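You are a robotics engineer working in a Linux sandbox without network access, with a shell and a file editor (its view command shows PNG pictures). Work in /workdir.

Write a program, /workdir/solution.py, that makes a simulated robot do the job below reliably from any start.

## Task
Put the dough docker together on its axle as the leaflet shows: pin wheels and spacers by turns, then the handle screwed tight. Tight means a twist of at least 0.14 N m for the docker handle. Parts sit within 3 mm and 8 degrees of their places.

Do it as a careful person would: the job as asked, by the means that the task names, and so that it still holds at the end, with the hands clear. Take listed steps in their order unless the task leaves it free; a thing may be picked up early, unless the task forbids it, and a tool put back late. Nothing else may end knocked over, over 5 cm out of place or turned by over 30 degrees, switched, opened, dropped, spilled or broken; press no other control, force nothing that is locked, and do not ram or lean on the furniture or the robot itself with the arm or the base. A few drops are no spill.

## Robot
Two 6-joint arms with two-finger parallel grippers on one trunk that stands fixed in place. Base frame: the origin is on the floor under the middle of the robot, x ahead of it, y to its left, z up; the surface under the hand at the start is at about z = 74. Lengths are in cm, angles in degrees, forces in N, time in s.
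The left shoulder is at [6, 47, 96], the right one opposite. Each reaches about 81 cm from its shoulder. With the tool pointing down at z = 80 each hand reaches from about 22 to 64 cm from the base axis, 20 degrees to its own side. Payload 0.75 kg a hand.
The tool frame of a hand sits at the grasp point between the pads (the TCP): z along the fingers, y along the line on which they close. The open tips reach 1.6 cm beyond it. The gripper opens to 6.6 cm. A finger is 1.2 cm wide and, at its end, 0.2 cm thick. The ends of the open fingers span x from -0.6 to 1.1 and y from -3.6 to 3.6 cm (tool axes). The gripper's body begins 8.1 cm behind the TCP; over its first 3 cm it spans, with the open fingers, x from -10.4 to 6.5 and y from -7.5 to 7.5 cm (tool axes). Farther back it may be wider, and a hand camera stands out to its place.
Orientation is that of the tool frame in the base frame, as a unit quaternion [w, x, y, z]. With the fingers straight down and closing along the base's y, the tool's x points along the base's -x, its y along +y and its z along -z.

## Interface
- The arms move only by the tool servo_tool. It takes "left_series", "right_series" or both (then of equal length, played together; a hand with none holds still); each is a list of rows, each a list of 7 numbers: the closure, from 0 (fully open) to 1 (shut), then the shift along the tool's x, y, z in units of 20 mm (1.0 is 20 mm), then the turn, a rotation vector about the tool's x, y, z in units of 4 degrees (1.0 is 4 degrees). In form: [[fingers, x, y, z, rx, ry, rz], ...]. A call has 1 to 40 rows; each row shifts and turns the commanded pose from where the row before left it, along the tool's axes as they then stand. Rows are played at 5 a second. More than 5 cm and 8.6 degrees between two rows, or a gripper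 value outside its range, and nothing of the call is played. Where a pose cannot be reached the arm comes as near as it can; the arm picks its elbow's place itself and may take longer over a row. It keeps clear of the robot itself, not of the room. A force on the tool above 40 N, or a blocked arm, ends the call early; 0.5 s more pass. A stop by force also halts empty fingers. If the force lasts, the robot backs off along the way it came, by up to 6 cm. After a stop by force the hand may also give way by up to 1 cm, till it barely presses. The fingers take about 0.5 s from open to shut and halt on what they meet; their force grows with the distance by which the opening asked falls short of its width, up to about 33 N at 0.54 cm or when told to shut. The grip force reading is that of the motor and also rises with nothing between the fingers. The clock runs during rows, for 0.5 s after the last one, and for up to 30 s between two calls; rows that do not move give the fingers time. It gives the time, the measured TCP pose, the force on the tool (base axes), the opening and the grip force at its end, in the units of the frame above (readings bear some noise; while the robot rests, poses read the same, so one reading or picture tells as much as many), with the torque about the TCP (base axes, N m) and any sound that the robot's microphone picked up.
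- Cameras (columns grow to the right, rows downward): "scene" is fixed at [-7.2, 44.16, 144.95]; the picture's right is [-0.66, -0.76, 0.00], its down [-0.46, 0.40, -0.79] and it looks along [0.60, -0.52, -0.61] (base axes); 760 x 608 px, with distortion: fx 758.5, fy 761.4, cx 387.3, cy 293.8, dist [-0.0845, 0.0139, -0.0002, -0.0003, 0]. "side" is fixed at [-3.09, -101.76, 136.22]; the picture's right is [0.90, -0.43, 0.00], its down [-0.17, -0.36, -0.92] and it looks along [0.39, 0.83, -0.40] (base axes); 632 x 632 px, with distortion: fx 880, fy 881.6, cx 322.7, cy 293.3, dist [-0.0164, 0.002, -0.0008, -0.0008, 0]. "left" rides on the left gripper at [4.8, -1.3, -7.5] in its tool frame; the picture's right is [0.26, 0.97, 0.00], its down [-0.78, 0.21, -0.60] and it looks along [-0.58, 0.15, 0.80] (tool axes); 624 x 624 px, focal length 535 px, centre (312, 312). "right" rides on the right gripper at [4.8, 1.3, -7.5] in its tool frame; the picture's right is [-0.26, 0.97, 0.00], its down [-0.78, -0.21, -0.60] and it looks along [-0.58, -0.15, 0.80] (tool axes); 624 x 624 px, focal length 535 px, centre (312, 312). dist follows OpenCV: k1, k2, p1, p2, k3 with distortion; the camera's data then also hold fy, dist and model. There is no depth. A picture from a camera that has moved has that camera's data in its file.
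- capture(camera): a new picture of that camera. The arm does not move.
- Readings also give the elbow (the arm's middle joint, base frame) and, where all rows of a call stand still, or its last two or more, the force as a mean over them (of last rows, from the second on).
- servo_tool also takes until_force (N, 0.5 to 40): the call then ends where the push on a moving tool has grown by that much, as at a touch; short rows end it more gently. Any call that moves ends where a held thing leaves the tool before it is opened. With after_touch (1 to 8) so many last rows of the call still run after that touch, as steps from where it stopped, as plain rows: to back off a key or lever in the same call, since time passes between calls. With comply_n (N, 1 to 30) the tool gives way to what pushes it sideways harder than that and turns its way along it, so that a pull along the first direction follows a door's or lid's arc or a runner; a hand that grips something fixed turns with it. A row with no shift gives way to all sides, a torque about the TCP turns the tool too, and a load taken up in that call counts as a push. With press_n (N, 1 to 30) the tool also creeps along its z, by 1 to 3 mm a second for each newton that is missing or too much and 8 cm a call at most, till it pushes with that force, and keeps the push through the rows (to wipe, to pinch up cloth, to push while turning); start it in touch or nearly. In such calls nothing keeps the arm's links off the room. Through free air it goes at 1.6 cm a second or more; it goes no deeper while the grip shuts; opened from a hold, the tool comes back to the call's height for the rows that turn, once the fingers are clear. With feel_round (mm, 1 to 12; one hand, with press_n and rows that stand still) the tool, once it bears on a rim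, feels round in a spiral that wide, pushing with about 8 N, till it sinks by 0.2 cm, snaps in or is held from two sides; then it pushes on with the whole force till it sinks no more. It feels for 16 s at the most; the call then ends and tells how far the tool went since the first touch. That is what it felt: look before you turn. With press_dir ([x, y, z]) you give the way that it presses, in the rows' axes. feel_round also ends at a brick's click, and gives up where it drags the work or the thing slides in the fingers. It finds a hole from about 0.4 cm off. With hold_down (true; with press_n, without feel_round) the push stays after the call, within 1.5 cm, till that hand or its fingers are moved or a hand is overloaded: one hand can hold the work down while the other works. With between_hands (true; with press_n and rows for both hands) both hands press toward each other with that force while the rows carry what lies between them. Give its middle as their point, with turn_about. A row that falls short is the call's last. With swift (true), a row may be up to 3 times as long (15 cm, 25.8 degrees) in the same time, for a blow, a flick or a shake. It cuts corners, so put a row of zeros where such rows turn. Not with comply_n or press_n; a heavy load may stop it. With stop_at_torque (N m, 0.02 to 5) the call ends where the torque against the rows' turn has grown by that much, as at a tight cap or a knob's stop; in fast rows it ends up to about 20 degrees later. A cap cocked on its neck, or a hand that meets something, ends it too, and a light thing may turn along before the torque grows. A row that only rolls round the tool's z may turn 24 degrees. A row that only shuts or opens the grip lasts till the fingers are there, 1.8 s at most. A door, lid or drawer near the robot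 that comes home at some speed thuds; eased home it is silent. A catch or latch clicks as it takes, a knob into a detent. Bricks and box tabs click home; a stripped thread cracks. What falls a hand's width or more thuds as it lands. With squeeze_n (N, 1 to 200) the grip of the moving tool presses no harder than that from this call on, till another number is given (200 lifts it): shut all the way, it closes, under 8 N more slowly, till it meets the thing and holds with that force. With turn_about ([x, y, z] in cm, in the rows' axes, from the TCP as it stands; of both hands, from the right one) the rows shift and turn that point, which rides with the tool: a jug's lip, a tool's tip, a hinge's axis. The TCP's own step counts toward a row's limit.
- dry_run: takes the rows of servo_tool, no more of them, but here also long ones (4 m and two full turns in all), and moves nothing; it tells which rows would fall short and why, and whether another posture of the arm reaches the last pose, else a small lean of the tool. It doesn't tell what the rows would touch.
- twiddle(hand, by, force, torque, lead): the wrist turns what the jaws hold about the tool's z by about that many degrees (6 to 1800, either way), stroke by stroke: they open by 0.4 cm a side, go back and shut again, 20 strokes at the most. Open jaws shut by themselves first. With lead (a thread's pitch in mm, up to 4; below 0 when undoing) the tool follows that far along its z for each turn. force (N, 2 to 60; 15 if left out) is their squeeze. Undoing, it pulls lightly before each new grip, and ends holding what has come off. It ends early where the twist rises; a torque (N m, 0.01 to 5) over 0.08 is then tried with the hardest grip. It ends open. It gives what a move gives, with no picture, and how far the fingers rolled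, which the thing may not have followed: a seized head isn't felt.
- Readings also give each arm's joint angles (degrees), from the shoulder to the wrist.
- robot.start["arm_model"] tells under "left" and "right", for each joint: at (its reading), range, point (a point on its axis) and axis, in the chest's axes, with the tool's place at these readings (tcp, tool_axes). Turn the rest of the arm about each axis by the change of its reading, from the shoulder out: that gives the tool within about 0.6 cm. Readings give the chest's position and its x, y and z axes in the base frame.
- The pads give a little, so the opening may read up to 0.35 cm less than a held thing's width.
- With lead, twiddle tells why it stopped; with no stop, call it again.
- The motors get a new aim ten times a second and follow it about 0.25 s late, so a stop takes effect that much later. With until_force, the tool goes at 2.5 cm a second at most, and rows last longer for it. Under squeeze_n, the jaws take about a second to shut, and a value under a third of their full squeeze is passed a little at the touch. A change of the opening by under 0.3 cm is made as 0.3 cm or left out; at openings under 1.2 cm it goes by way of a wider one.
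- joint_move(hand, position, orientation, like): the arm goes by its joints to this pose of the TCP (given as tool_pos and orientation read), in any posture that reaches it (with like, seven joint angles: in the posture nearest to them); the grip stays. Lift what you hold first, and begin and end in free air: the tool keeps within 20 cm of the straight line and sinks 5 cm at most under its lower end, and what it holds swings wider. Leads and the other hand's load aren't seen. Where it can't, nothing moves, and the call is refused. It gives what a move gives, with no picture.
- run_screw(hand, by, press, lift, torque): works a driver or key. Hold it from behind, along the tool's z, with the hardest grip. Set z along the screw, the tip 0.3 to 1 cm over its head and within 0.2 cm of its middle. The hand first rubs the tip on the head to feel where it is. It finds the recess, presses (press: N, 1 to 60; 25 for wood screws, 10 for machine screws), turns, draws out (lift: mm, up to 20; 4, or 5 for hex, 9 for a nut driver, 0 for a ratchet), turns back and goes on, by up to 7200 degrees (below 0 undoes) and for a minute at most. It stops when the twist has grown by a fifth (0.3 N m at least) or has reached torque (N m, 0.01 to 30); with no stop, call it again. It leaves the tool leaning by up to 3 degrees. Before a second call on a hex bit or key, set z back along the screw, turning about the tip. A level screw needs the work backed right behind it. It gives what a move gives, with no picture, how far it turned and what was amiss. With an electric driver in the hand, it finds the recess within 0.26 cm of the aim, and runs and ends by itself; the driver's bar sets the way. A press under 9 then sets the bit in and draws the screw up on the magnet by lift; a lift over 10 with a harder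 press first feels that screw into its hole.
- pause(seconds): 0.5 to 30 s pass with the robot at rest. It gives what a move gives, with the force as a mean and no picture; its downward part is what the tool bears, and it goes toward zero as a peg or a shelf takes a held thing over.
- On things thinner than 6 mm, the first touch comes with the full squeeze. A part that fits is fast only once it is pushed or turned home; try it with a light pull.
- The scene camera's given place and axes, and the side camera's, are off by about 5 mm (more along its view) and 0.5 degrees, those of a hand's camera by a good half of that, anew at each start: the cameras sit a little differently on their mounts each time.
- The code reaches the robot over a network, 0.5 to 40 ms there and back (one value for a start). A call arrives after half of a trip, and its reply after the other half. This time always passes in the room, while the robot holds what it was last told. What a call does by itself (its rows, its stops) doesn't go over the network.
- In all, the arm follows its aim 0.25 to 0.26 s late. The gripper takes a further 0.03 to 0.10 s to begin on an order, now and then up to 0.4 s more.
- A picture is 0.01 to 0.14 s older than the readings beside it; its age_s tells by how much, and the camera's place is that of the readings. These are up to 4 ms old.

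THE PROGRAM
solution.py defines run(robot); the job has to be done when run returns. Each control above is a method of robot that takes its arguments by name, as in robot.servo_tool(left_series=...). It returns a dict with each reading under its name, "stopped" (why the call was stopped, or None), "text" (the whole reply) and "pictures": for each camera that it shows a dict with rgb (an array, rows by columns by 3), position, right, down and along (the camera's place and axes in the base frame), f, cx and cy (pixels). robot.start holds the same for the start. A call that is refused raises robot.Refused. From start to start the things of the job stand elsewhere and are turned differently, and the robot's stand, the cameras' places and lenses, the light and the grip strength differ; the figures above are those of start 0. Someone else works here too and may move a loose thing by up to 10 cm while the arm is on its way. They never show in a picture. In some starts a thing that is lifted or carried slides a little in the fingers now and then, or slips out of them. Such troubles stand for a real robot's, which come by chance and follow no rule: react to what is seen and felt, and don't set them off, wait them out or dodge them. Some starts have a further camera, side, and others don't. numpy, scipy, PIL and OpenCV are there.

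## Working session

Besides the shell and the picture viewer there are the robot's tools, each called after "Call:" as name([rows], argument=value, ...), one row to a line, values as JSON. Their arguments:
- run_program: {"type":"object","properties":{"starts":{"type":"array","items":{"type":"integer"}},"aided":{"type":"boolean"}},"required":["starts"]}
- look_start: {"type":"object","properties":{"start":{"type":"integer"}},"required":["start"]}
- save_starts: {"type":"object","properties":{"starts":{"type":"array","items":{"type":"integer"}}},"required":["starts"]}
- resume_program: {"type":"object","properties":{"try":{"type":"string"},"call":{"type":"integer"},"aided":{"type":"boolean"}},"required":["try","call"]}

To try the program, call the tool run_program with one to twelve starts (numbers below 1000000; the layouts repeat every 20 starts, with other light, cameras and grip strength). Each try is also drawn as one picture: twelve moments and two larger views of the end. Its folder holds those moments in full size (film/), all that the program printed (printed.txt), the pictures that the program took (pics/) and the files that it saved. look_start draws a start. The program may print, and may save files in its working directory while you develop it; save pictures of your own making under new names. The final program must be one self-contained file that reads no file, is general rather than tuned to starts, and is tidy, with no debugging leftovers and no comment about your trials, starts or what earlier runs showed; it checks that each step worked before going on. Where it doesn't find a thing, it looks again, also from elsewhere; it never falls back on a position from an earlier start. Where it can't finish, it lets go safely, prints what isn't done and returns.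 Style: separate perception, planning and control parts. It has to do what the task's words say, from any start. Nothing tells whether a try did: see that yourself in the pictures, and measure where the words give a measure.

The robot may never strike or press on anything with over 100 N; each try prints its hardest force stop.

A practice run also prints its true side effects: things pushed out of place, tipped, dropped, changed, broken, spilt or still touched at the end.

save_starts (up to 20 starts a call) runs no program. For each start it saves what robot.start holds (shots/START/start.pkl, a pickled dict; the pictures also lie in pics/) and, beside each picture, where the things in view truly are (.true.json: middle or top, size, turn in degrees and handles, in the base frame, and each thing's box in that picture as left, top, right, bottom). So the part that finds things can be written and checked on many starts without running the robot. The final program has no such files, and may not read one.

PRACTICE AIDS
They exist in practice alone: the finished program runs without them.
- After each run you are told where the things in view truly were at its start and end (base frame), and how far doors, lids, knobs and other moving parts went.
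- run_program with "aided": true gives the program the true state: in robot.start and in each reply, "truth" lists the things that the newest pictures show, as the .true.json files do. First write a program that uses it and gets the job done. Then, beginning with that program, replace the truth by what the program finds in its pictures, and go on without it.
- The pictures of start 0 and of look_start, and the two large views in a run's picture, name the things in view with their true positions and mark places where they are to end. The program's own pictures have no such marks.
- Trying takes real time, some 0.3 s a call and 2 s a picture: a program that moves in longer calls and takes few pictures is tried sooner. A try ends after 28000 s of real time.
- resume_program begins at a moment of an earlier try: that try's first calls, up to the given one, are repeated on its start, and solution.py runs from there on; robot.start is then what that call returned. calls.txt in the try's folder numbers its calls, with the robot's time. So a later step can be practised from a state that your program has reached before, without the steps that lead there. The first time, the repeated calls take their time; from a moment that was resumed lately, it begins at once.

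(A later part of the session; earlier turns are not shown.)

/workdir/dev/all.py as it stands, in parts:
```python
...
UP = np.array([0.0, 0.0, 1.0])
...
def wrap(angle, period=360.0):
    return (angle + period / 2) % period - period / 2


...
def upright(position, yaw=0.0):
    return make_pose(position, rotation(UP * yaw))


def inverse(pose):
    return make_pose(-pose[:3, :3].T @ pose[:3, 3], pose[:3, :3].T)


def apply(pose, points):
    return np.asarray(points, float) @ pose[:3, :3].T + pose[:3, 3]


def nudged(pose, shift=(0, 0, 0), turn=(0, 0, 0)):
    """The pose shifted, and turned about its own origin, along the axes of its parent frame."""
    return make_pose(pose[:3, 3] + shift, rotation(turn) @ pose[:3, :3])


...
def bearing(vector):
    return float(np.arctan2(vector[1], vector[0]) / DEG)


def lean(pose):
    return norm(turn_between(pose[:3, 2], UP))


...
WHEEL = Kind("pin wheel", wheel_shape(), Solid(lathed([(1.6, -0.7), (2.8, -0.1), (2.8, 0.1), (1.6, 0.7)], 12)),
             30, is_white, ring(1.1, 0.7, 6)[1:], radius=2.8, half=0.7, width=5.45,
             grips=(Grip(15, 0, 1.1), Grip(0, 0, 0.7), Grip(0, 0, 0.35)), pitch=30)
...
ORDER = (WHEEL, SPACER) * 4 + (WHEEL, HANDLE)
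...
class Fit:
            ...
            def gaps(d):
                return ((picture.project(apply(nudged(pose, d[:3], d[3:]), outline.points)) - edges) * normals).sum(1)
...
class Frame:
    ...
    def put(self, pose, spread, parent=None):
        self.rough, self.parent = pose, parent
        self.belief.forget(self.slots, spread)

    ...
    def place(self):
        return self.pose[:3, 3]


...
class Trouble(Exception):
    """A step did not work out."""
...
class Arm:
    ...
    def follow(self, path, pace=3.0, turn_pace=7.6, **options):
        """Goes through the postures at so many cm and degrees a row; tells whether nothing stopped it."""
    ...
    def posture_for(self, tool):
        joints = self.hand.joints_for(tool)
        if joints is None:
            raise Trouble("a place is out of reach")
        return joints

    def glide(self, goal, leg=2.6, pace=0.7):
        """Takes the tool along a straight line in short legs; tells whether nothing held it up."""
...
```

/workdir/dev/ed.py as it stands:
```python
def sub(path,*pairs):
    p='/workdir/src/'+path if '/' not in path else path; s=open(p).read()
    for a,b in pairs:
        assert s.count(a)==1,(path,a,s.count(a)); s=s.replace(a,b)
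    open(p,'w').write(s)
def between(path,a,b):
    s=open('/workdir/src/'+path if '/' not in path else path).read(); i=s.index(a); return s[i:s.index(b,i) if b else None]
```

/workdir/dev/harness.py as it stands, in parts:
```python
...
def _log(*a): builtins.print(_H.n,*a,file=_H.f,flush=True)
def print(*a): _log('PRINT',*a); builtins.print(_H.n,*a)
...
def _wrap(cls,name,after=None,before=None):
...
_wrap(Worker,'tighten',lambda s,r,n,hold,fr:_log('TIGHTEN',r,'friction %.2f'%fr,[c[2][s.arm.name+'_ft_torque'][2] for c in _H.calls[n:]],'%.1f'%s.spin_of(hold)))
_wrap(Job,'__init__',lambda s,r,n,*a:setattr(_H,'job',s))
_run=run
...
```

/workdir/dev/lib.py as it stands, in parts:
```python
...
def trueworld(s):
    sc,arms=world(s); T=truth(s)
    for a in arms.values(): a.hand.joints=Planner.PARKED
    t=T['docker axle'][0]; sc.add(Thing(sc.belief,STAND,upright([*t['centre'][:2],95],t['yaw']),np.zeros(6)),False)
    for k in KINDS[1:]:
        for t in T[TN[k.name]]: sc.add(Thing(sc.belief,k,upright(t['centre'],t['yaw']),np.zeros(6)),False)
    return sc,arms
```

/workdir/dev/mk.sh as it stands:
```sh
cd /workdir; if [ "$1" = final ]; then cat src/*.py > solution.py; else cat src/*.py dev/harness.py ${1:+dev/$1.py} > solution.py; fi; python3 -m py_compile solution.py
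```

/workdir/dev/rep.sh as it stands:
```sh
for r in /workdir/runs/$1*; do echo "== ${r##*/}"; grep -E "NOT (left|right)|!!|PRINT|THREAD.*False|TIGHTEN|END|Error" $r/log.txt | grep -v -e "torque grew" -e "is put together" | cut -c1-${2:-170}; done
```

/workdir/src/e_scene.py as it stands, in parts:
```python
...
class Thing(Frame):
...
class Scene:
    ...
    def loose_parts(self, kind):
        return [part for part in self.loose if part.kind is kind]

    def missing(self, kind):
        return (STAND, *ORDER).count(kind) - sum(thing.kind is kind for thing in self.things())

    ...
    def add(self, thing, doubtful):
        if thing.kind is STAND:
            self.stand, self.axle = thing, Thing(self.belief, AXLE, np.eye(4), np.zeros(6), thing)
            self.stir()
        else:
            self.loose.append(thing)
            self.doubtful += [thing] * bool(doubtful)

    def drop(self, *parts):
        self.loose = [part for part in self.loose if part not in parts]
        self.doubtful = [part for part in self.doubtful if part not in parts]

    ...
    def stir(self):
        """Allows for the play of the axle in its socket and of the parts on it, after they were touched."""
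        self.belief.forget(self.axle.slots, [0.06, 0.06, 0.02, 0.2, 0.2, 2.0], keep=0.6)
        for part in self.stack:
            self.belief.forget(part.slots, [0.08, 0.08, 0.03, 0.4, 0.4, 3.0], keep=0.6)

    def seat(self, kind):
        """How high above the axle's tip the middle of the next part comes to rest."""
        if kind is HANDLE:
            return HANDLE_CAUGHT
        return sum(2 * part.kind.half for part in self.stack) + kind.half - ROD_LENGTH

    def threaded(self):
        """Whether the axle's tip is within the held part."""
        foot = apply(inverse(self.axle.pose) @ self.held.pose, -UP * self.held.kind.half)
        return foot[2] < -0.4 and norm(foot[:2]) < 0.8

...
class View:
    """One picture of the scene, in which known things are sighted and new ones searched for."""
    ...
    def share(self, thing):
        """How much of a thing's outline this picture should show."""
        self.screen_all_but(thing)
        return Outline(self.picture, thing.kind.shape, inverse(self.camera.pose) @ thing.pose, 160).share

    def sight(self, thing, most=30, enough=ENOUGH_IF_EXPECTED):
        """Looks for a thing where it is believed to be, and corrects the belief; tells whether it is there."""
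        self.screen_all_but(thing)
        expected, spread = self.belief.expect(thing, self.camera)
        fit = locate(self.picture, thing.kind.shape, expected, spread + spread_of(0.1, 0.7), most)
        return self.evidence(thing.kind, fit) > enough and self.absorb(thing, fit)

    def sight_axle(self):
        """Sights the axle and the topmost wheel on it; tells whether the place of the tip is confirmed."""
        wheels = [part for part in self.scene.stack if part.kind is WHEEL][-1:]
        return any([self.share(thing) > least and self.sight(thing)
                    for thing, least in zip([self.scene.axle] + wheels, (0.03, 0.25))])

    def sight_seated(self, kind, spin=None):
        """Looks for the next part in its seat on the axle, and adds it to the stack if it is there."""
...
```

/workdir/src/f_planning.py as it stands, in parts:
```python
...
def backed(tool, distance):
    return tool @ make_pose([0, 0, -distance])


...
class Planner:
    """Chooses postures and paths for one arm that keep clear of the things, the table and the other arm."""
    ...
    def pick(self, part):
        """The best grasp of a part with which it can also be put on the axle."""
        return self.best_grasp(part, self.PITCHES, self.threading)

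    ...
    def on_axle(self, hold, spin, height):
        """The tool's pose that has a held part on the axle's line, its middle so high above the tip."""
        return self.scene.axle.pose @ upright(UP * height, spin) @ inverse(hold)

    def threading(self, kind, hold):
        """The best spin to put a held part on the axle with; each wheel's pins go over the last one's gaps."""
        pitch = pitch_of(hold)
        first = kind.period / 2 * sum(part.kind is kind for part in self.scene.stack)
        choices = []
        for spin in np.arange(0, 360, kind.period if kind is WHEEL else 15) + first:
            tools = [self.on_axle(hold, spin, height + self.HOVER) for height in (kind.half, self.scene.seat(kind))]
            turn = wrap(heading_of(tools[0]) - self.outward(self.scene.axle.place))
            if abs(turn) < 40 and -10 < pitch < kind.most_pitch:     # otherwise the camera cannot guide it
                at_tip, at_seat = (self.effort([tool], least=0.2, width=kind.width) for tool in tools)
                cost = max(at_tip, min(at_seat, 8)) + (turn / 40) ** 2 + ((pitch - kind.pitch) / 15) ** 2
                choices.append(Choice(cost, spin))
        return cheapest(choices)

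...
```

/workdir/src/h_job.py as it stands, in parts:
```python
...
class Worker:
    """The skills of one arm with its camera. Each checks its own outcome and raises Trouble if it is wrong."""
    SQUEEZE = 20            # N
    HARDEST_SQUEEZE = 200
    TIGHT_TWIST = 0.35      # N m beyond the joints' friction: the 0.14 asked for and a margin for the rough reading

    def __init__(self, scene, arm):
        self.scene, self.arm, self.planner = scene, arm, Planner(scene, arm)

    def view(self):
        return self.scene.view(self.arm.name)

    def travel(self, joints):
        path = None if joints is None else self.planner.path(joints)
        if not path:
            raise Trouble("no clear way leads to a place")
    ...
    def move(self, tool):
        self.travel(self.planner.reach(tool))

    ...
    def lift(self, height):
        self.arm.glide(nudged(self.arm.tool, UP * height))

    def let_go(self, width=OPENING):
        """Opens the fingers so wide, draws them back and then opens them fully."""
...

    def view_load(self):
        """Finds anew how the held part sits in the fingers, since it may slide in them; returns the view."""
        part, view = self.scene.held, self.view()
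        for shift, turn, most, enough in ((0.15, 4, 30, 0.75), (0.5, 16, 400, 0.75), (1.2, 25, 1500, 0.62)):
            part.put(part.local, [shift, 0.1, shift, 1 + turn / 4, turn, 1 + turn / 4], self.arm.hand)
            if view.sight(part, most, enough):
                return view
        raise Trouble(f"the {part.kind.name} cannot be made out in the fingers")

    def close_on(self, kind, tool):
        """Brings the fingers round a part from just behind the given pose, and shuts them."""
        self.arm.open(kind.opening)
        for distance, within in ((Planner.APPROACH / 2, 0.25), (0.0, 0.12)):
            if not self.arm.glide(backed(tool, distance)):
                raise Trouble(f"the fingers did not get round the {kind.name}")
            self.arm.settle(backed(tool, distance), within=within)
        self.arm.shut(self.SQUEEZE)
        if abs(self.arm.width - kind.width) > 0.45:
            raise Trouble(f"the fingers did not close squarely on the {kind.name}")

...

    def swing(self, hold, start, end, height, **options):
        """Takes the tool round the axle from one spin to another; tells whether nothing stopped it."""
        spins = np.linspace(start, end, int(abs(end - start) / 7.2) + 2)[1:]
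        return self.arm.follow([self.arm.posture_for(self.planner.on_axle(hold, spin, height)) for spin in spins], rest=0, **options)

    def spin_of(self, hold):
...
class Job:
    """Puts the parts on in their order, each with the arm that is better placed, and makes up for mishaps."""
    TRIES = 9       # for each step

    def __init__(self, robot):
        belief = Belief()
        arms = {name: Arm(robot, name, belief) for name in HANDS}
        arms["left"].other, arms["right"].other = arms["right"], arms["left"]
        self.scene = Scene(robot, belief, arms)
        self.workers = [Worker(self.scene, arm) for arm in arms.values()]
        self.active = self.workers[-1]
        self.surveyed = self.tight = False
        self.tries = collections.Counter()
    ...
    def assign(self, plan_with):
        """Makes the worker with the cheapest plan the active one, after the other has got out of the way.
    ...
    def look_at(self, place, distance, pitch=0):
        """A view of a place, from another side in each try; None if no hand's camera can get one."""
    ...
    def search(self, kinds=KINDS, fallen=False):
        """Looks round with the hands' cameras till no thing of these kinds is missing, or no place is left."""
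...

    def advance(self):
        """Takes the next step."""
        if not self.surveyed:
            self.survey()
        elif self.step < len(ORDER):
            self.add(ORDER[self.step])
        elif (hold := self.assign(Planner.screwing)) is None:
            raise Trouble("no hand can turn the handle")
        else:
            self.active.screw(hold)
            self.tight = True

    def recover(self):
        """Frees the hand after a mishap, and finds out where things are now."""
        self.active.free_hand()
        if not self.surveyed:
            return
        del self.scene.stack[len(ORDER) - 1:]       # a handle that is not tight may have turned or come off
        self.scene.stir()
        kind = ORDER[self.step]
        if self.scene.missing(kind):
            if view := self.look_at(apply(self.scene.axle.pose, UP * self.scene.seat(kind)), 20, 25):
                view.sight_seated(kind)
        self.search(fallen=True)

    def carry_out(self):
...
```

```bash
cd /workdir/dev && cp -r ../src src_v3 && cat > e1.py <<'EOF'
from ed import *
sub('e_scene.py',
("""            self.loose.append(thing)
            self.doubtful += [thing] * bool(doubtful)
""","""            self.loose.append(thing)
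            if doubtful:
                self.doubtful.append(thing)
"""),
("""    def missing(self, kind):
""","""    def mounted(self, kind):
        return [part for part in self.stack if part.kind is kind]

    def missing(self, kind):
"""),
("[0.06, 0.06, 0.02, 0.2, 0.2, 2.0]","[0.06, 0.06, 0.02, 0.2, 0.2, 0.7]"),
("[0.08, 0.08, 0.03, 0.4, 0.4, 3.0]","[0.08, 0.08, 0.03, 0.4, 0.4, 4.0]"),
("""    def threaded(self):
""","""    def stagger_error(self):
        \"\"\"How far the topmost wheel is turned from its place, where its pins stand over the last one's gaps.\"\"\"
        if not (wheels := self.mounted(WHEEL)):
            return 0.0
        spin = bearing((inverse(self.stand.pose) @ wheels[-1].pose)[:, 0])
        return wrap(spin - WHEEL.period / 2 * (len(wheels) - 1), WHEEL.period)

    def threaded(self):
"""),
("""        wheels = [part for part in self.scene.stack if part.kind is WHEEL][-1:]
        return any([self.share(thing) > least and self.sight(thing)
                    for thing, least in zip([self.scene.axle] + wheels, (0.03, 0.25))])
""","""        things = [self.scene.axle] + self.scene.mounted(WHEEL)[-1:]
        return any([self.share(thing) > least and self.sight(thing) for thing, least in zip(things, (0.03, 0.25))])
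"""))
sub('f_planning.py',
("first = kind.period / 2 * sum(part.kind is kind for part in self.scene.stack)","first = kind.period / 2 * len(self.scene.mounted(kind))"))
sub('h_job.py',
("""        self.arm.glide(nudged(self.arm.tool, UP * height))
""","""        goal = nudged(self.arm.tool, UP * height)
        if not self.arm.glide(goal):
            self.arm.glide(goal)    # a hand that was pressing down falls short at first
"""),
(between('h_job.py',"    def view_load(self):","    def close_on"),
'''    def view_load(self):
        """Finds anew how the held part sits in the fingers, allowing for ever larger slides; returns the view."""
        part, view = self.scene.held, self.view()
        for shift, turn, most, enough in self.SLIDES:
            part.put(part.local, [shift, 0.1, shift, 1 + turn / 4, turn, 1 + turn / 4], self.arm.hand)
            if view.sight(part, most, enough):
                return view
        raise Trouble(f"the {part.kind.name} cannot be made out in the fingers")

'''),
("""the 0.14 asked for and a margin for the rough reading
""","""the 0.14 asked for and a margin for the rough reading
    # A held part's likely shift and turn, the guesses to try for it and the evidence that ends the search.
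    SLIDES = ((0.15, 4, 30, 0.75), (0.5, 16, 400, 0.75), (1.2, 25, 1500, View.ENOUGH_IF_EXPECTED))
"""),
("""    def swing(self, hold, start, end, height, **options):
""","""    def stagger(self, wheel, grasp):
        \"\"\"Turns the topmost wheel on the axle back to its place.\"\"\"
        self.move(backed(wheel.pose @ grasp, Planner.APPROACH))
        self.view().sight_axle()
        self.close_on(WHEEL, wheel.pose @ grasp)
        wheel.put(nudged(wheel.local, turn=-UP * self.scene.stagger_error()), np.zeros(6), self.scene.axle)
        self.arm.glide(wheel.pose @ grasp)
        self.let_go()
        self.scene.stir()
        if not self.view().sight(wheel, 90):
            raise Trouble("the pin wheel does not show in its seat")

    def swing(self, hold, start, end, height, **options):
"""),
("""        return self.arm.follow([self.arm.posture_for(self.planner.on_axle(hold, spin, height)) for spin in spins], rest=0, **options)
""","""        path = [self.arm.posture_for(self.planner.on_axle(hold, spin, height)) for spin in spins]
        return self.arm.follow(path, rest=0, **options)
"""),
("""    def advance(self):
""","""    def mend_stagger(self):
        \"\"\"Has the topmost wheel turned back if it was jolted out of place, asking less with each try.\"\"\"
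        for _ in range(2):
            if abs(self.scene.stagger_error()) < min(2.5 + self.tries[self.step], self.WORST_STAGGER):
                return
            wheel = self.scene.mounted(WHEEL)[-1]
            if (grasp := self.assign(functools.partial(Planner.pick, part=wheel))) is not None:
                self.active.stagger(wheel, grasp)
        if abs(self.scene.stagger_error()) > self.WORST_STAGGER:
            raise Trouble("a wheel's pins do not stand over the last one's gaps")

    def advance(self):
"""),
("""            self.add(ORDER[self.step])
""","""            self.mend_stagger()
            self.add(ORDER[self.step])
"""),
("""    TRIES = 9       # for each step
""","""    TRIES = 9           # for each step
    WORST_STAGGER = 7   # degrees
"""),
("""        if self.scene.missing(kind):
            if view := self.look_at(apply(self.scene.axle.pose, UP * self.scene.seat(kind)), 20, 25):
                view.sight_seated(kind)
""","""        if view := self.look_at(apply(self.scene.axle.pose, UP * self.scene.seat(kind)), 20, 25):
            if not (self.scene.missing(kind) and view.sight_seated(kind)):
                view.sight_axle()
"""))
sub('/workdir/dev/harness.py',("_wrap(Job,'__init__'","_wrap(Worker,'stagger',lambda s,r,n,w,g:_log('STAGGERED %.1f'%s.scene.stagger_error()),lambda s,w,g:_log('STAGGER',s.arm.name,'%.1f'%s.scene.stagger_error(),'pitch %.0f'%(180-lean(g)),g[:3,3]))\n_wrap(Job,'__init__'"))
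sub('/workdir/dev/rep.sh',("TIGHTEN|","TIGHTEN|STAGGER|"))
EOF
python3 e1.py && cat > p6.py <<'EOF'
from lib import *
for s in eval(sys.argv[1]):
    sc,arms=trueworld(s); P=[Planner(sc,a) for a in arms.values()]; out=[]
    for k in ORDER[:-1]:
        sc.drop(sc.loose_parts(k)[0])
        sc.stack.append(Thing(sc.belief,k,upright(UP*sc.seat(k),15*len(sc.mounted(k))),np.zeros(6),sc.axle))
        if len(sc.stack) in(1,2,6,9):
            c=[p.pick(sc.mounted(WHEEL)[-1]) for p in P]; out.append('/'.join('%.1f@%.0f'%(x.cost,180-lean(x.plan)) if x else '-' for x in c))
    print(s,out,flush=True)
EOF
export OMP_NUM_THREADS=1 OPENBLAS_NUM_THREADS=1; (python3 p6.py "range(10)" > o1.txt 2>&1 &  python3 p6.py "range(10,20)" > o2.txt 2>&1; wait); cat o1.txt o2.txt
```

```text
0 ['1.0@40/0.8@30', '1.0@40/0.7@30', '1.1@40/0.7@30', '1.1@40/0.7@30']
1 ['-/2.1@30', '-/1.9@30', '-/0.9@30', '-/0.6@30']
2 ['0.6@35/2.9@30', '0.6@30/2.6@30', '0.6@30/1.0@22', '0.6@30/0.7@30']
3 ['0.6@30/1.4@30', '0.6@30/1.3@30', '0.6@30/0.7@30', '0.6@30/0.7@30']
4 ['0.7@30/0.8@30', '0.7@30/0.7@30', '0.6@30/0.6@30', '0.6@30/0.6@30']
5 ['-/3.5@30', '-/3.3@30', '-/0.9@22', '-/0.7@30']
6 ['0.6@35/1.0@30', '0.6@35/1.0@30', '0.7@35/0.7@30', '0.7@35/0.7@30']
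7 ['0.7@30/2.1@30', '0.7@30/1.8@30', '0.6@30/0.8@30', '0.6@30/0.6@30']
8 ['2.1@45/2.9@30', '2.1@45/2.6@30', '2.2@45/1.0@22', '2.2@45/0.7@30']
9 ['-/2.1@30', '-/1.9@30', '-/0.9@30', '-/0.6@30']
10 ['-/3.5@30', '-/3.3@30', '-/0.9@22', '-/0.7@30']
11 ['0.6@35/2.9@30', '0.6@30/2.6@30', '0.6@30/1.0@22', '0.6@30/0.7@30']
12 ['-/3.5@30', '-/3.2@30', '-/1.0@22', '-/0.7@30']
13 ['7.7@49/4.4@30', '7.7@49/4.0@30', '6.7@49/1.0@22', '7.0@49/0.9@30']
14 ['-/2.9@30', '-/2.6@30', '-/0.9@22', '-/0.7@30']
15 ['-/2.1@30', '-/1.9@30', '-/0.9@30', '-/0.6@30']
16 ['0.9@30/1.1@30', '0.9@30/1.0@30', '0.7@30/0.7@30', '0.6@30/0.6@30']
17 ['1.7@40/1.5@30', '1.7@40/1.5@30', '1.6@45/0.8@30', '1.6@45/0.7@30']
18 ['0.6@35/1.0@30', '0.6@35/1.0@30', '0.7@35/0.7@30', '0.7@35/0.7@30']
19 ['0.6@35/2.1@30', '0.6@35/1.9@30', '0.7@35/1.0@22', '0.7@35/0.7@30']
```

```bash
cd /workdir && sh dev/mk.sh && tail -3 solution.py
```

```text
    finally:
        _log('END robot time',getattr(_H,'time',0),'real %.0f cpu %.0f'%(time.time()-_H.t0,time.process_time()-c0),'pics',len(_H.pics))
        pickle.dump(dict(start=robot.start,pics=_H.pics,calls=_H.calls),open('log.pkl','wb'))
```

Call:
run_program(starts=[200,201,202,203,204,205,206,207,208,209,210,211])

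```text
start 200: the program ran to its end; ended at 835 s after 516 calls; force stops 0; side effects: none; picture: runs/020_start200/film.png
truly, at the start (base frame, cm): pin wheel middle [38.5, 14.0, 76.7], turned -96.0 degrees; spacer middle [48.1, -23.4, 76.5], turned -10.0 degrees; pin wheel middle [47.3, 13.2, 76.7], turned -85.0 degrees; spacer middle [46.6, -31.3, 76.5], turned -10.0 degrees; pin wheel middle [56.1, 12.3, 76.7], turned -74.0 degrees; spacer middle [55.4, -24.8, 76.5], turned -10.0 degrees; pin wheel middle [43.8, 22.8, 76.7], turned -63.0 degrees; spacer middle [54.0, -32.6, 76.5], turned -10.0 degrees; pin wheel middle [52.6, 21.9, 76.7], turned -52.0 degrees; docker handle middle [63.1, -30.2, 79.8], turned -100.0 degrees; docker axle middle [50.5, -5.5, 84.9], turned -90.0 degrees; peg board middle [47.8, 17.8, 75.4], turned -96.0 degrees; peg board middle [55.2, -28.8, 75.4], turned -100.0 degrees
truly, at the end (base frame, cm): pin wheel middle [50.5, -5.5, 83.1], turned -122.0 degrees; spacer middle [50.5, -5.5, 89.0], turned -22.0 degrees; pin wheel middle [50.5, -5.5, 87.8], turned 178.0 degrees; spacer middle [50.5, -5.5, 91.4], turned -42.0 degrees; pin wheel middle [50.5, -5.5, 85.5], turned -137.0 degrees; spacer middle [50.5, -5.5, 84.3], turned 3.0 degrees; pin wheel middle [50.5, -5.5, 92.6], turned 29.0 degrees; spacer middle [50.5, -5.5, 86.7], turned 6.0 degrees; pin wheel middle [50.5, -5.5, 90.2], turned 15.0 degrees; docker handle middle [50.5, -5.5, 97.4], turned -47.0 degrees; peg board middle [55.2, -28.8, 75.4], turned -100.0 degrees; peg board middle [47.7, 17.8, 75.4], turned -96.0 degrees
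324 Trying again, as the part is not between the fingers.
516 The dough docker is put together and its handle is tight.

start 201: the program ran to its end; ended at 730 s after 471 calls; force stops 0; side effects: none; picture: runs/020_start201/film.png
truly, at the start (base frame, cm): pin wheel middle [30.8, 4.9, 76.7], turned -87.0 degrees; spacer middle [32.5, -27.3, 76.5], turned -12.0 degrees; pin wheel middle [39.6, 5.4, 76.7], turned -76.0 degrees; spacer middle [30.9, -35.1, 76.5], turned -12.0 degrees; pin wheel middle [48.4, 5.9, 76.7], turned -65.0 degrees; spacer middle [39.9, -28.8, 76.5], turned -12.0 degrees; pin wheel middle [34.7, 14.4, 76.7], turned -54.0 degrees; spacer middle [38.3, -36.6, 76.5], turned -12.0 degrees; pin wheel middle [43.5, 14.8, 76.7], turned -43.0 degrees; docker handle middle [47.4, -34.4, 79.8], turned -102.0 degrees; docker axle middle [45.5, -15.5, 84.9], turned -90.0 degrees; peg board middle [39.3, 10.0, 75.4], turned -87.0 degrees; peg board middle [39.6, -32.8, 75.4], turned -102.0 degrees
truly, at the end (base frame, cm): pin wheel middle [45.5, -15.5, 90.2], turned -138.0 degrees; spacer middle [45.5, -15.5, 89.0], turned 63.0 degrees; pin wheel middle [45.5, -15.5, 85.5], turned -108.0 degrees; spacer middle [45.5, -15.5, 91.4], turned 111.0 degrees; pin wheel middle [45.5, -15.5, 87.8], turned -63.0 degrees; spacer middle [45.5, -15.5, 84.3], turned 65.0 degrees; pin wheel middle [45.5, -15.5, 83.1], turned -93.0 degrees; spacer middle [45.5, -15.5, 86.7], turned 75.0 degrees; pin wheel middle [45.5, -15.5, 92.6], turned -63.0 degrees; docker handle middle [45.5, -15.5, 97.4], turned -62.0 degrees; peg board middle [39.4, -32.8, 75.4], turned -102.0 degrees; docker axle middle [45.5, -15.5, 84.9], turned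 -93.0 degrees
471 The dough docker is put together and its handle is tight.

start 202: the program ran to its end; ended at 689 s after 419 calls; force stops 0; side effects: none; picture: runs/020_start202/film.png
truly, at the start (base frame, cm): pin wheel middle [28.8, 7.5, 76.7], turned -64.0 degrees; spacer middle [26.7, -24.9, 76.5], turned 6.0 degrees; pin wheel middle [36.7, 11.4, 76.7], turned -53.0 degrees; spacer middle [27.6, -32.9, 76.5], turned 6.0 degrees; pin wheel middle [44.6, 15.3, 76.7], turned -42.0 degrees; spacer middle [34.2, -24.2, 76.5], turned 6.0 degrees; pin wheel middle [28.7, 17.7, 76.7], turned -31.0 degrees; spacer middle [35.0, -32.1, 76.5], turned 6.0 degrees; pin wheel middle [36.6, 21.6, 76.7], turned -20.0 degrees; docker handle middle [43.1, -27.3, 79.8], turned -84.0 degrees; docker axle middle [35.5, -10.5, 84.9], turned -90.0 degrees; peg board middle [34.7, 15.5, 75.4], turned -64.0 degrees; docker leaflet middle [65.3, -13.6, 87.3], turned -101.0 degrees; peg board middle [35.1, -28.1, 75.4], turned -84.0 degrees
truly, at the end (base frame, cm): pin wheel middle [35.5, -10.5, 85.5], turned -77.0 degrees; spacer middle [35.5, -10.5, 89.0], turned -56.0 degrees; pin wheel middle [35.5, -10.5, 87.8], turned -62.0 degrees; spacer middle [35.5, -10.5, 91.4], turned -87.0 degrees; pin wheel middle [35.5, -10.5, 90.2], turned -108.0 degrees; spacer middle [35.5, -10.5, 84.3], turned 78.0 degrees; pin wheel middle [35.5, -10.5, 83.1], turned -32.0 degrees; spacer middle [35.5, -10.5, 86.7], turned -42.0 degrees; pin wheel middle [35.5, -10.5, 92.6], turned -151.0 degrees; docker handle middle [35.5, -10.5, 97.4], turned -47.0 degrees; peg board middle [35.0, -28.2, 75.4], turned -84.0 degrees; peg board middle [34.5, 15.0,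 75.4], turned -64.0 degrees; docker axle middle [35.5, -10.5, 84.9], turned -93.0 degrees
419 The dough docker is put together and its handle is tight.

start 203: the program ran to its end; ended at 720 s after 471 calls; force stops 0; side effects: none; picture: runs/020_start203/film.png
truly, at the start (base frame, cm): pin wheel middle [28.7, 16.7, 76.7], turned -111.0 degrees; spacer middle [33.5, -21.0, 76.5], turned -12.0 degrees; pin wheel middle [36.9, 13.5, 76.7], turned -100.0 degrees; spacer middle [31.9, -28.9, 76.5], turned -12.0 degrees; pin wheel middle [45.1, 10.3, 76.7], turned -89.0 degrees; spacer middle [40.9, -22.5, 76.5], turned -12.0 degrees; pin wheel middle [36.2, 23.7, 76.7], turned -78.0 degrees; spacer middle [39.2, -30.4, 76.5], turned -12.0 degrees; pin wheel middle [44.4, 20.5, 76.7], turned -67.0 degrees; docker handle middle [48.4, -28.2, 79.8], turned -102.0 degrees; docker axle middle [40.5, -5.5, 84.9], turned -90.0 degrees; peg board middle [38.6, 17.8, 75.4], turned -111.0 degrees; peg board middle [40.5, -26.6, 75.4], turned -102.0 degrees
truly, at the end (base frame, cm): pin wheel middle [40.5, -5.5, 87.8], turned -153.0 degrees; spacer middle [40.5, -5.5, 86.7], turned 17.0 degrees; pin wheel middle [40.5, -5.5, 83.1], turned -124.0 degrees; spacer middle [40.5, -5.5, 91.4], turned 65.0 degrees; pin wheel middle [40.5, -5.5, 85.5], turned -79.0 degrees; spacer middle [40.5, -5.5, 84.3], turned 18.0 degrees; pin wheel middle [40.5, -5.5, 92.6], turned 26.0 degrees; spacer middle [40.5, -5.5, 89.0], turned 62.0 degrees; pin wheel middle [40.5, -5.5, 90.2], turned -139.0 degrees; docker handle middle [40.5, -5.5, 97.4], turned -47.0 degrees; peg board middle [40.7, -26.2, 75.4], turned -102.0 degrees; peg board middle [38.2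, 17.9, 75.4], turned -112.0 degrees
88 Trying again, as the spacer does not show in its seat.
471 The dough docker is put together and its handle is tight.

start 204: the program ran to its end; ended at 696 s after 447 calls; force stops 0; side effects: none; picture: runs/020_start204/film.png
truly, at the start (base frame, cm): pin wheel middle [29.2, 12.1, 76.7], turned -83.0 degrees; spacer middle [36.7, -15.2, 76.5], turned -4.0 degrees; pin wheel middle [37.9, 13.2, 76.7], turned -72.0 degrees; spacer middle [36.2, -23.2, 76.5], turned -4.0 degrees; pin wheel middle [46.6, 14.2, 76.7], turned -61.0 degrees; spacer middle [44.2, -15.7, 76.5], turned -4.0 degrees; pin wheel middle [32.4, 21.8, 76.7], turned -50.0 degrees; spacer middle [43.7, -23.7, 76.5], turned -4.0 degrees; pin wheel middle [41.2, 22.8, 76.7], turned -39.0 degrees; docker handle middle [52.5, -20.2, 79.8], turned -94.0 degrees; docker axle middle [40.5, -0.5, 84.9], turned -90.0 degrees; peg board middle [44.5, -19.7, 75.4], turned -94.0 degrees; peg board middle [37.4, 17.7, 75.4], turned -83.0 degrees; docker leaflet middle [72.4, -6.5, 87.3], turned -87.0 degrees
truly, at the end (base frame, cm): pin wheel middle [40.5, -0.5, 83.1], turned -92.0 degrees; spacer middle [40.5, -0.5, 89.0], turned -21.0 degrees; pin wheel middle [40.5, -0.5, 85.5], turned -77.0 degrees; spacer middle [40.5, -0.5, 91.4], turned 39.0 degrees; pin wheel middle [40.5, -0.5, 87.8], turned -92.0 degrees; spacer middle [40.5, -0.5, 84.3], turned 8.0 degrees; pin wheel middle [40.5, -0.5, 92.6], turned -121.0 degrees; spacer middle [40.5, -0.5, 86.7], turned 35.0 degrees; pin wheel middle [40.5, -0.5, 90.2], turned -107.0 degrees; docker handle middle [40.5, -0.5, 97.4], turned -34.0 degrees; peg board middle [37.5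, 17.7, 75.4], turned -83.0 degrees; peg board middle [44.5, -19.6, 75.4], turned -94.0 degrees
447 The dough docker is put together and its handle is tight.

start 205: the program ran to its end; ended at 751 s after 476 calls; force stops 0; side effects: none; picture: runs/020_start205/film.png
truly, at the start (base frame, cm): pin wheel middle [31.8, -4.5, 76.7], turned -105.0 degrees; spacer middle [28.0, -36.8, 76.5], turned -10.0 degrees; pin wheel middle [40.3, -6.7, 76.7], turned -94.0 degrees; spacer middle [26.6, -44.6, 76.5], turned -10.0 degrees; pin wheel middle [48.8, -9.0, 76.7], turned -83.0 degrees; spacer middle [35.3, -38.1, 76.5], turned -10.0 degrees; pin wheel middle [38.4, 3.3, 76.7], turned -72.0 degrees; spacer middle [34.0, -45.9, 76.5], turned -10.0 degrees; pin wheel middle [46.9, 1.1, 76.7], turned -61.0 degrees; docker handle middle [43.0, -43.5, 79.8], turned -100.0 degrees; docker axle middle [40.5, -20.5, 84.9], turned -90.0 degrees; peg board middle [41.5, -2.3, 75.4], turned -105.0 degrees; peg board middle [35.1, -42.1, 75.4], turned -100.0 degrees
truly, at the end (base frame, cm): pin wheel middle [40.5, -20.5, 90.2], turned -107.0 degrees; spacer middle [40.5, -20.5, 91.4], turned 80.0 degrees; pin wheel middle [40.5, -20.5, 92.6], turned -61.0 degrees; spacer middle [40.5, -20.5, 89.0], turned 108.0 degrees; pin wheel middle [40.5, -20.5, 87.8], turned -62.0 degrees; spacer middle [40.5, -20.5, 84.3], turned 93.0 degrees; pin wheel middle [40.5, -20.5, 83.1], turned -92.0 degrees; spacer middle [40.5, -20.5, 86.7], turned 94.0 degrees; pin wheel middle [40.5, -20.5, 85.5], turned -78.0 degrees; docker handle middle [40.5, -20.5, 97.4], turned -49.0 degrees; peg board middle [35.0, -42.1, 75.4], turned -100.0 degrees; docker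 axle middle [40.5, -20.5, 84.9], turned -93.0 degrees
318 Trying again, as the part is not between the fingers.
476 The dough docker is put together and its handle is tight.

start 206: the program ran to its end; ended at 719 s after 454 calls; force stops 0; side effects: none; picture: runs/020_start206/film.png
truly, at the start (base frame, cm): pin wheel middle [34.2, 6.4, 76.7], turned -77.0 degrees; spacer middle [34.1, -24.4, 76.5], turned -1.0 degrees; pin wheel middle [42.7, 8.4, 76.7], turned -66.0 degrees; spacer middle [33.9, -32.4, 76.5], turned -1.0 degrees; pin wheel middle [51.3, 10.3, 76.7], turned -55.0 degrees; spacer middle [41.6, -24.6, 76.5], turned -1.0 degrees; pin wheel middle [36.4, 16.3, 76.7], turned -44.0 degrees; spacer middle [41.4, -32.6, 76.5], turned -1.0 degrees; pin wheel middle [44.9, 18.3, 76.7], turned -33.0 degrees; docker handle middle [50.0, -28.8, 79.8], turned -91.0 degrees; docker axle middle [45.5, -5.5, 84.9], turned -90.0 degrees; peg board middle [41.7, 12.8, 75.4], turned -77.0 degrees; peg board middle [42.0, -28.6, 75.4], turned -91.0 degrees; docker leaflet middle [71.8, -10.8, 87.3], turned -88.0 degrees
truly, at the end (base frame, cm): pin wheel middle [45.5, -5.5, 85.5], turned -77.0 degrees; spacer middle [45.5, -5.5, 89.0], turned -3.0 degrees; pin wheel middle [45.5, -5.5, 83.1], turned -62.0 degrees; spacer middle [45.5, -5.5, 91.4], turned -50.0 degrees; pin wheel middle [45.5, -5.5, 87.8], turned -32.0 degrees; spacer middle [45.5, -5.5, 84.3], turned -23.0 degrees; pin wheel middle [45.5, -5.5, 90.2], turned -48.0 degrees; spacer middle [45.5, -5.5, 86.7], turned -23.0 degrees; pin wheel middle [45.4, -5.5, 92.6], turned 28.0 degrees; docker handle middle [45.5, -5.5, 97.4], turned -48.0 degrees; peg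 board middle [42.0, -28.6, 75.4], turned -91.0 degrees
454 The dough docker is put together and its handle is tight.

start 207: the program ran to its end; ended at 716 s after 447 calls; force stops 0; side effects: none; picture: runs/020_start207/film.png
truly, at the start (base frame, cm): pin wheel middle [32.5, 9.7, 76.7], turned -63.0 degrees; spacer middle [29.3, -26.6, 76.5], turned 15.0 degrees; pin wheel middle [40.3, 13.7, 76.7], turned -52.0 degrees; spacer middle [31.4, -34.4, 76.5], turned 15.0 degrees; pin wheel middle [48.1, 17.7, 76.7], turned -41.0 degrees; spacer middle [36.6, -24.7, 76.5], turned 15.0 degrees; pin wheel middle [32.2, 19.8, 76.7], turned -30.0 degrees; spacer middle [38.7, -32.4, 76.5], turned 15.0 degrees; pin wheel middle [40.0, 23.9, 76.7], turned -19.0 degrees; docker handle middle [45.8, -26.3, 79.8], turned -75.0 degrees; docker axle middle [35.5, -5.5, 84.9], turned -90.0 degrees; peg board middle [38.2, 17.8, 75.4], turned -63.0 degrees; peg board middle [38.1, -28.4, 75.4], turned -75.0 degrees; docker leaflet middle [65.8, -4.5, 87.3], turned -89.0 degrees
truly, at the end (base frame, cm): pin wheel middle [35.5, -5.5, 83.1], turned -93.0 degrees; spacer middle [35.5, -5.5, 89.0], turned 101.0 degrees; pin wheel middle [35.5, -5.5, 87.8], turned -64.0 degrees; spacer middle [35.5, -5.5, 91.4], turned -33.0 degrees; pin wheel middle [35.5, -5.5, 85.5], turned -50.0 degrees; spacer middle [35.5, -5.5, 84.3], turned 87.0 degrees; pin wheel middle [35.5, -5.5, 92.6], turned -34.0 degrees; spacer middle [35.5, -5.5, 86.7], turned 102.0 degrees; pin wheel middle [35.5, -5.5, 90.2], turned -108.0 degrees; docker handle middle [35.5, -5.5, 97.4], turned -32.0 degrees; peg board middle [38.0, -28.5, 75.4], turned -75.0 degrees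; peg board middle [38.2, 17.4, 75.4], turned -62.0 degrees
447 The dough docker is put together and its handle is tight.

start 208: the program ran to its end; ended at 688 s after 429 calls; force stops 0; side effects: none; picture: runs/020_start208/film.png
truly, at the start (base frame, cm): pin wheel middle [28.8, 5.0, 76.7], turned -120.0 degrees; spacer middle [33.3, -26.1, 76.5], turned -25.0 degrees; pin wheel middle [36.4, 0.7, 76.7], turned -109.0 degrees; spacer middle [29.8, -33.3, 76.5], turned -25.0 degrees; pin wheel middle [44.1, -3.7, 76.7], turned -98.0 degrees; spacer middle [40.0, -29.3, 76.5], turned -25.0 degrees; pin wheel middle [37.2, 10.8, 76.7], turned -87.0 degrees; spacer middle [36.6, -36.5, 76.5], turned -25.0 degrees; pin wheel middle [44.8, 6.5, 76.7], turned -76.0 degrees; docker handle middle [46.0, -36.6, 79.8], turned -115.0 degrees; docker axle middle [40.5, -15.5, 84.9], turned -90.0 degrees; peg board middle [38.7, 4.7, 75.4], turned -120.0 degrees; peg board middle [38.8, -33.1, 75.4], turned -115.0 degrees; docker leaflet middle [73.5, -5.1, 87.3], turned -98.0 degrees
truly, at the end (base frame, cm): pin wheel middle [40.5, -15.5, 87.8], turned -152.0 degrees; spacer middle [40.5, -15.5, 86.7], turned -72.0 degrees; pin wheel middle [40.5, -15.5, 85.5], turned -138.0 degrees; spacer middle [40.5, -15.5, 91.4], turned -87.0 degrees; pin wheel middle [40.5, -15.5, 92.6], turned -34.0 degrees; spacer middle [40.5, -15.5, 84.3], turned -13.0 degrees; pin wheel middle [40.5, -15.5, 90.2], turned -108.0 degrees; spacer middle [40.5, -15.5, 89.0], turned -72.0 degrees; pin wheel middle [40.5, -15.5, 83.1], turned -122.0 degrees; docker handle middle [40.5, -15.5, 97.4], turned -47.0 degrees; peg board middle [38.5, -33.2, 75.4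], turned -116.0 degrees; docker axle middle [40.5, -15.5, 84.9], turned -93.0 degrees
429 The dough docker is put together and its handle is tight.

start 209: the program ran to its end; ended at 699 s after 437 calls; force stops 0; side effects: none; picture: runs/020_start209/film.png
truly, at the start (base frame, cm): pin wheel middle [32.0, -3.7, 76.7], turned -81.0 degrees; spacer middle [42.5, -28.4, 76.5], turned -33.0 degrees; pin wheel middle [40.7, -2.4, 76.7], turned -70.0 degrees; spacer middle [38.1, -35.1, 76.5], turned -33.0 degrees; pin wheel middle [49.4, -1.0, 76.7], turned -59.0 degrees; spacer middle [48.8, -32.5, 76.5], turned -33.0 degrees; pin wheel middle [35.0, 6.1, 76.7], turned -48.0 degrees; spacer middle [44.4, -39.2, 76.5], turned -33.0 degrees; pin wheel middle [43.7, 7.4, 76.7], turned -37.0 degrees; docker handle middle [53.7, -40.5, 79.8], turned -123.0 degrees; peg board middle [40.0, 2.2, 75.4], turned -81.0 degrees; docker axle middle [45.5, -15.5, 84.9], turned -90.0 degrees; peg board middle [47.0, -36.1, 75.4], turned -123.0 degrees
truly, at the end (base frame, cm): pin wheel middle [45.5, -15.5, 92.6], turned -124.0 degrees; spacer middle [45.5, -15.5, 86.7], turned -51.0 degrees; pin wheel middle [45.5, -15.5, 90.2], turned -79.0 degrees; pin wheel middle [45.5, -15.5, 83.1], turned -63.0 degrees; spacer middle [45.5, -15.5, 84.3], turned 11.0 degrees; pin wheel middle [45.5, -15.5, 85.5], turned -78.0 degrees; pin wheel middle [45.5, -15.5, 87.8], turned -64.0 degrees; docker handle middle [45.5, -15.5, 97.4], turned -48.0 degrees; peg board middle [46.9, -36.1, 75.4], turned -123.0 degrees; docker axle middle [45.5, -15.5, 84.9], turned -93.0 degrees
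437 The dough docker is put together and its handle is tight.

start 210: the program ran to its end; ended at 720 s after 459 calls; force stops 0; side effects: none; picture: runs/020_start210/film.png
truly, at the start (base frame, cm): pin wheel middle [32.7, -4.9, 76.7], turned -77.0 degrees; spacer middle [32.0, -44.1, 76.5], turned 19.0 degrees; pin wheel middle [41.3, -2.9, 76.7], turned -66.0 degrees; spacer middle [34.7, -51.6, 76.5], turned 19.0 degrees; pin wheel middle [49.9, -1.0, 76.7], turned -55.0 degrees; spacer middle [39.1, -41.6, 76.5], turned 19.0 degrees; pin wheel middle [35.0, 5.1, 76.7], turned -44.0 degrees; spacer middle [41.8, -49.1, 76.5], turned 19.0 degrees; pin wheel middle [43.6, 7.0, 76.7], turned -33.0 degrees; docker handle middle [48.5, -42.5, 79.8], turned -71.0 degrees; docker axle middle [40.5, -20.5, 84.9], turned -90.0 degrees; peg board middle [40.3, 1.6, 75.4], turned -77.0 degrees; peg board middle [40.9, -45.2, 75.4], turned -71.0 degrees; docker leaflet middle [71.3, -20.1, 87.3], turned -95.0 degrees
truly, at the end (base frame, cm): pin wheel middle [40.5, -20.5, 92.6], turned -63.0 degrees; spacer middle [40.5, -20.5, 91.4], turned 121.0 degrees; pin wheel middle [40.5, -20.5, 90.2], turned -79.0 degrees; spacer middle [40.5, -20.5, 86.7], turned 138.0 degrees; pin wheel middle [40.5, -20.5, 87.8], turned -63.0 degrees; spacer middle [40.5, -20.5, 84.3], turned 101.0 degrees; pin wheel middle [40.5, -20.5, 85.5], turned -78.0 degrees; spacer middle [40.5, -20.5, 89.0], turned 121.0 degrees; pin wheel middle [40.5, -20.5, 83.1], turned -63.0 degrees; docker handle middle [40.5, -20.5, 97.4], turned -48.0 degrees; peg board middle [40.7, -45.2, 75.4], turned -71.0 degrees; docker axle middle [40.5, -20.5, 84.9], turned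 -93.0 degrees
459 The dough docker is put together and its handle is tight.

start 211: the program ran to its end; ended at 718 s after 451 calls; force stops 0; side effects: none; picture: runs/020_start211/film.png
truly, at the start (base frame, cm): pin wheel middle [30.0, 7.6, 76.7], turned -81.0 degrees; spacer middle [26.8, -32.2, 76.5], turned -1.0 degrees; pin wheel middle [38.7, 9.1, 76.7], turned -70.0 degrees; spacer middle [26.6, -40.2, 76.5], turned -1.0 degrees; pin wheel middle [47.4, 10.5, 76.7], turned -59.0 degrees; spacer middle [34.3, -32.4, 76.5], turned -1.0 degrees; pin wheel middle [32.9, 17.4, 76.7], turned -48.0 degrees; spacer middle [34.1, -40.4, 76.5], turned -1.0 degrees; pin wheel middle [41.6, 18.9, 76.7], turned -37.0 degrees; docker handle middle [42.7, -36.6, 79.8], turned -91.0 degrees; docker axle middle [35.5, -10.5, 84.9], turned -90.0 degrees; peg board middle [38.0, 13.6, 75.4], turned -81.0 degrees; docker leaflet middle [67.7, -14.4, 87.3], turned -79.0 degrees; peg board middle [34.7, -36.4, 75.4], turned -91.0 degrees
truly, at the end (base frame, cm): pin wheel middle [35.5, -10.5, 85.5], turned -78.0 degrees; spacer middle [35.5, -10.5, 89.0], turned -80.0 degrees; pin wheel middle [35.5, -10.5, 87.8], turned -94.0 degrees; spacer middle [35.5, -10.5, 91.4], turned -97.0 degrees; pin wheel middle [35.5, -10.5, 83.1], turned -63.0 degrees; spacer middle [35.5, -10.5, 84.3], turned 85.0 degrees; pin wheel middle [35.5, -10.5, 90.2], turned -49.0 degrees; spacer middle [35.5, -10.5, 86.7], turned -51.0 degrees; pin wheel middle [35.5, -10.5, 92.6], turned -5.0 degrees; docker handle middle [35.5, -10.5, 97.4], turned -47.0 degrees; peg board middle [34.6, -36.4, 75.4], turned -91.0 degrees; docker axle middle [35.5, -10.5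, 84.9], turned -93.0 degrees
451 The dough docker is put together and its handle is tight.
```

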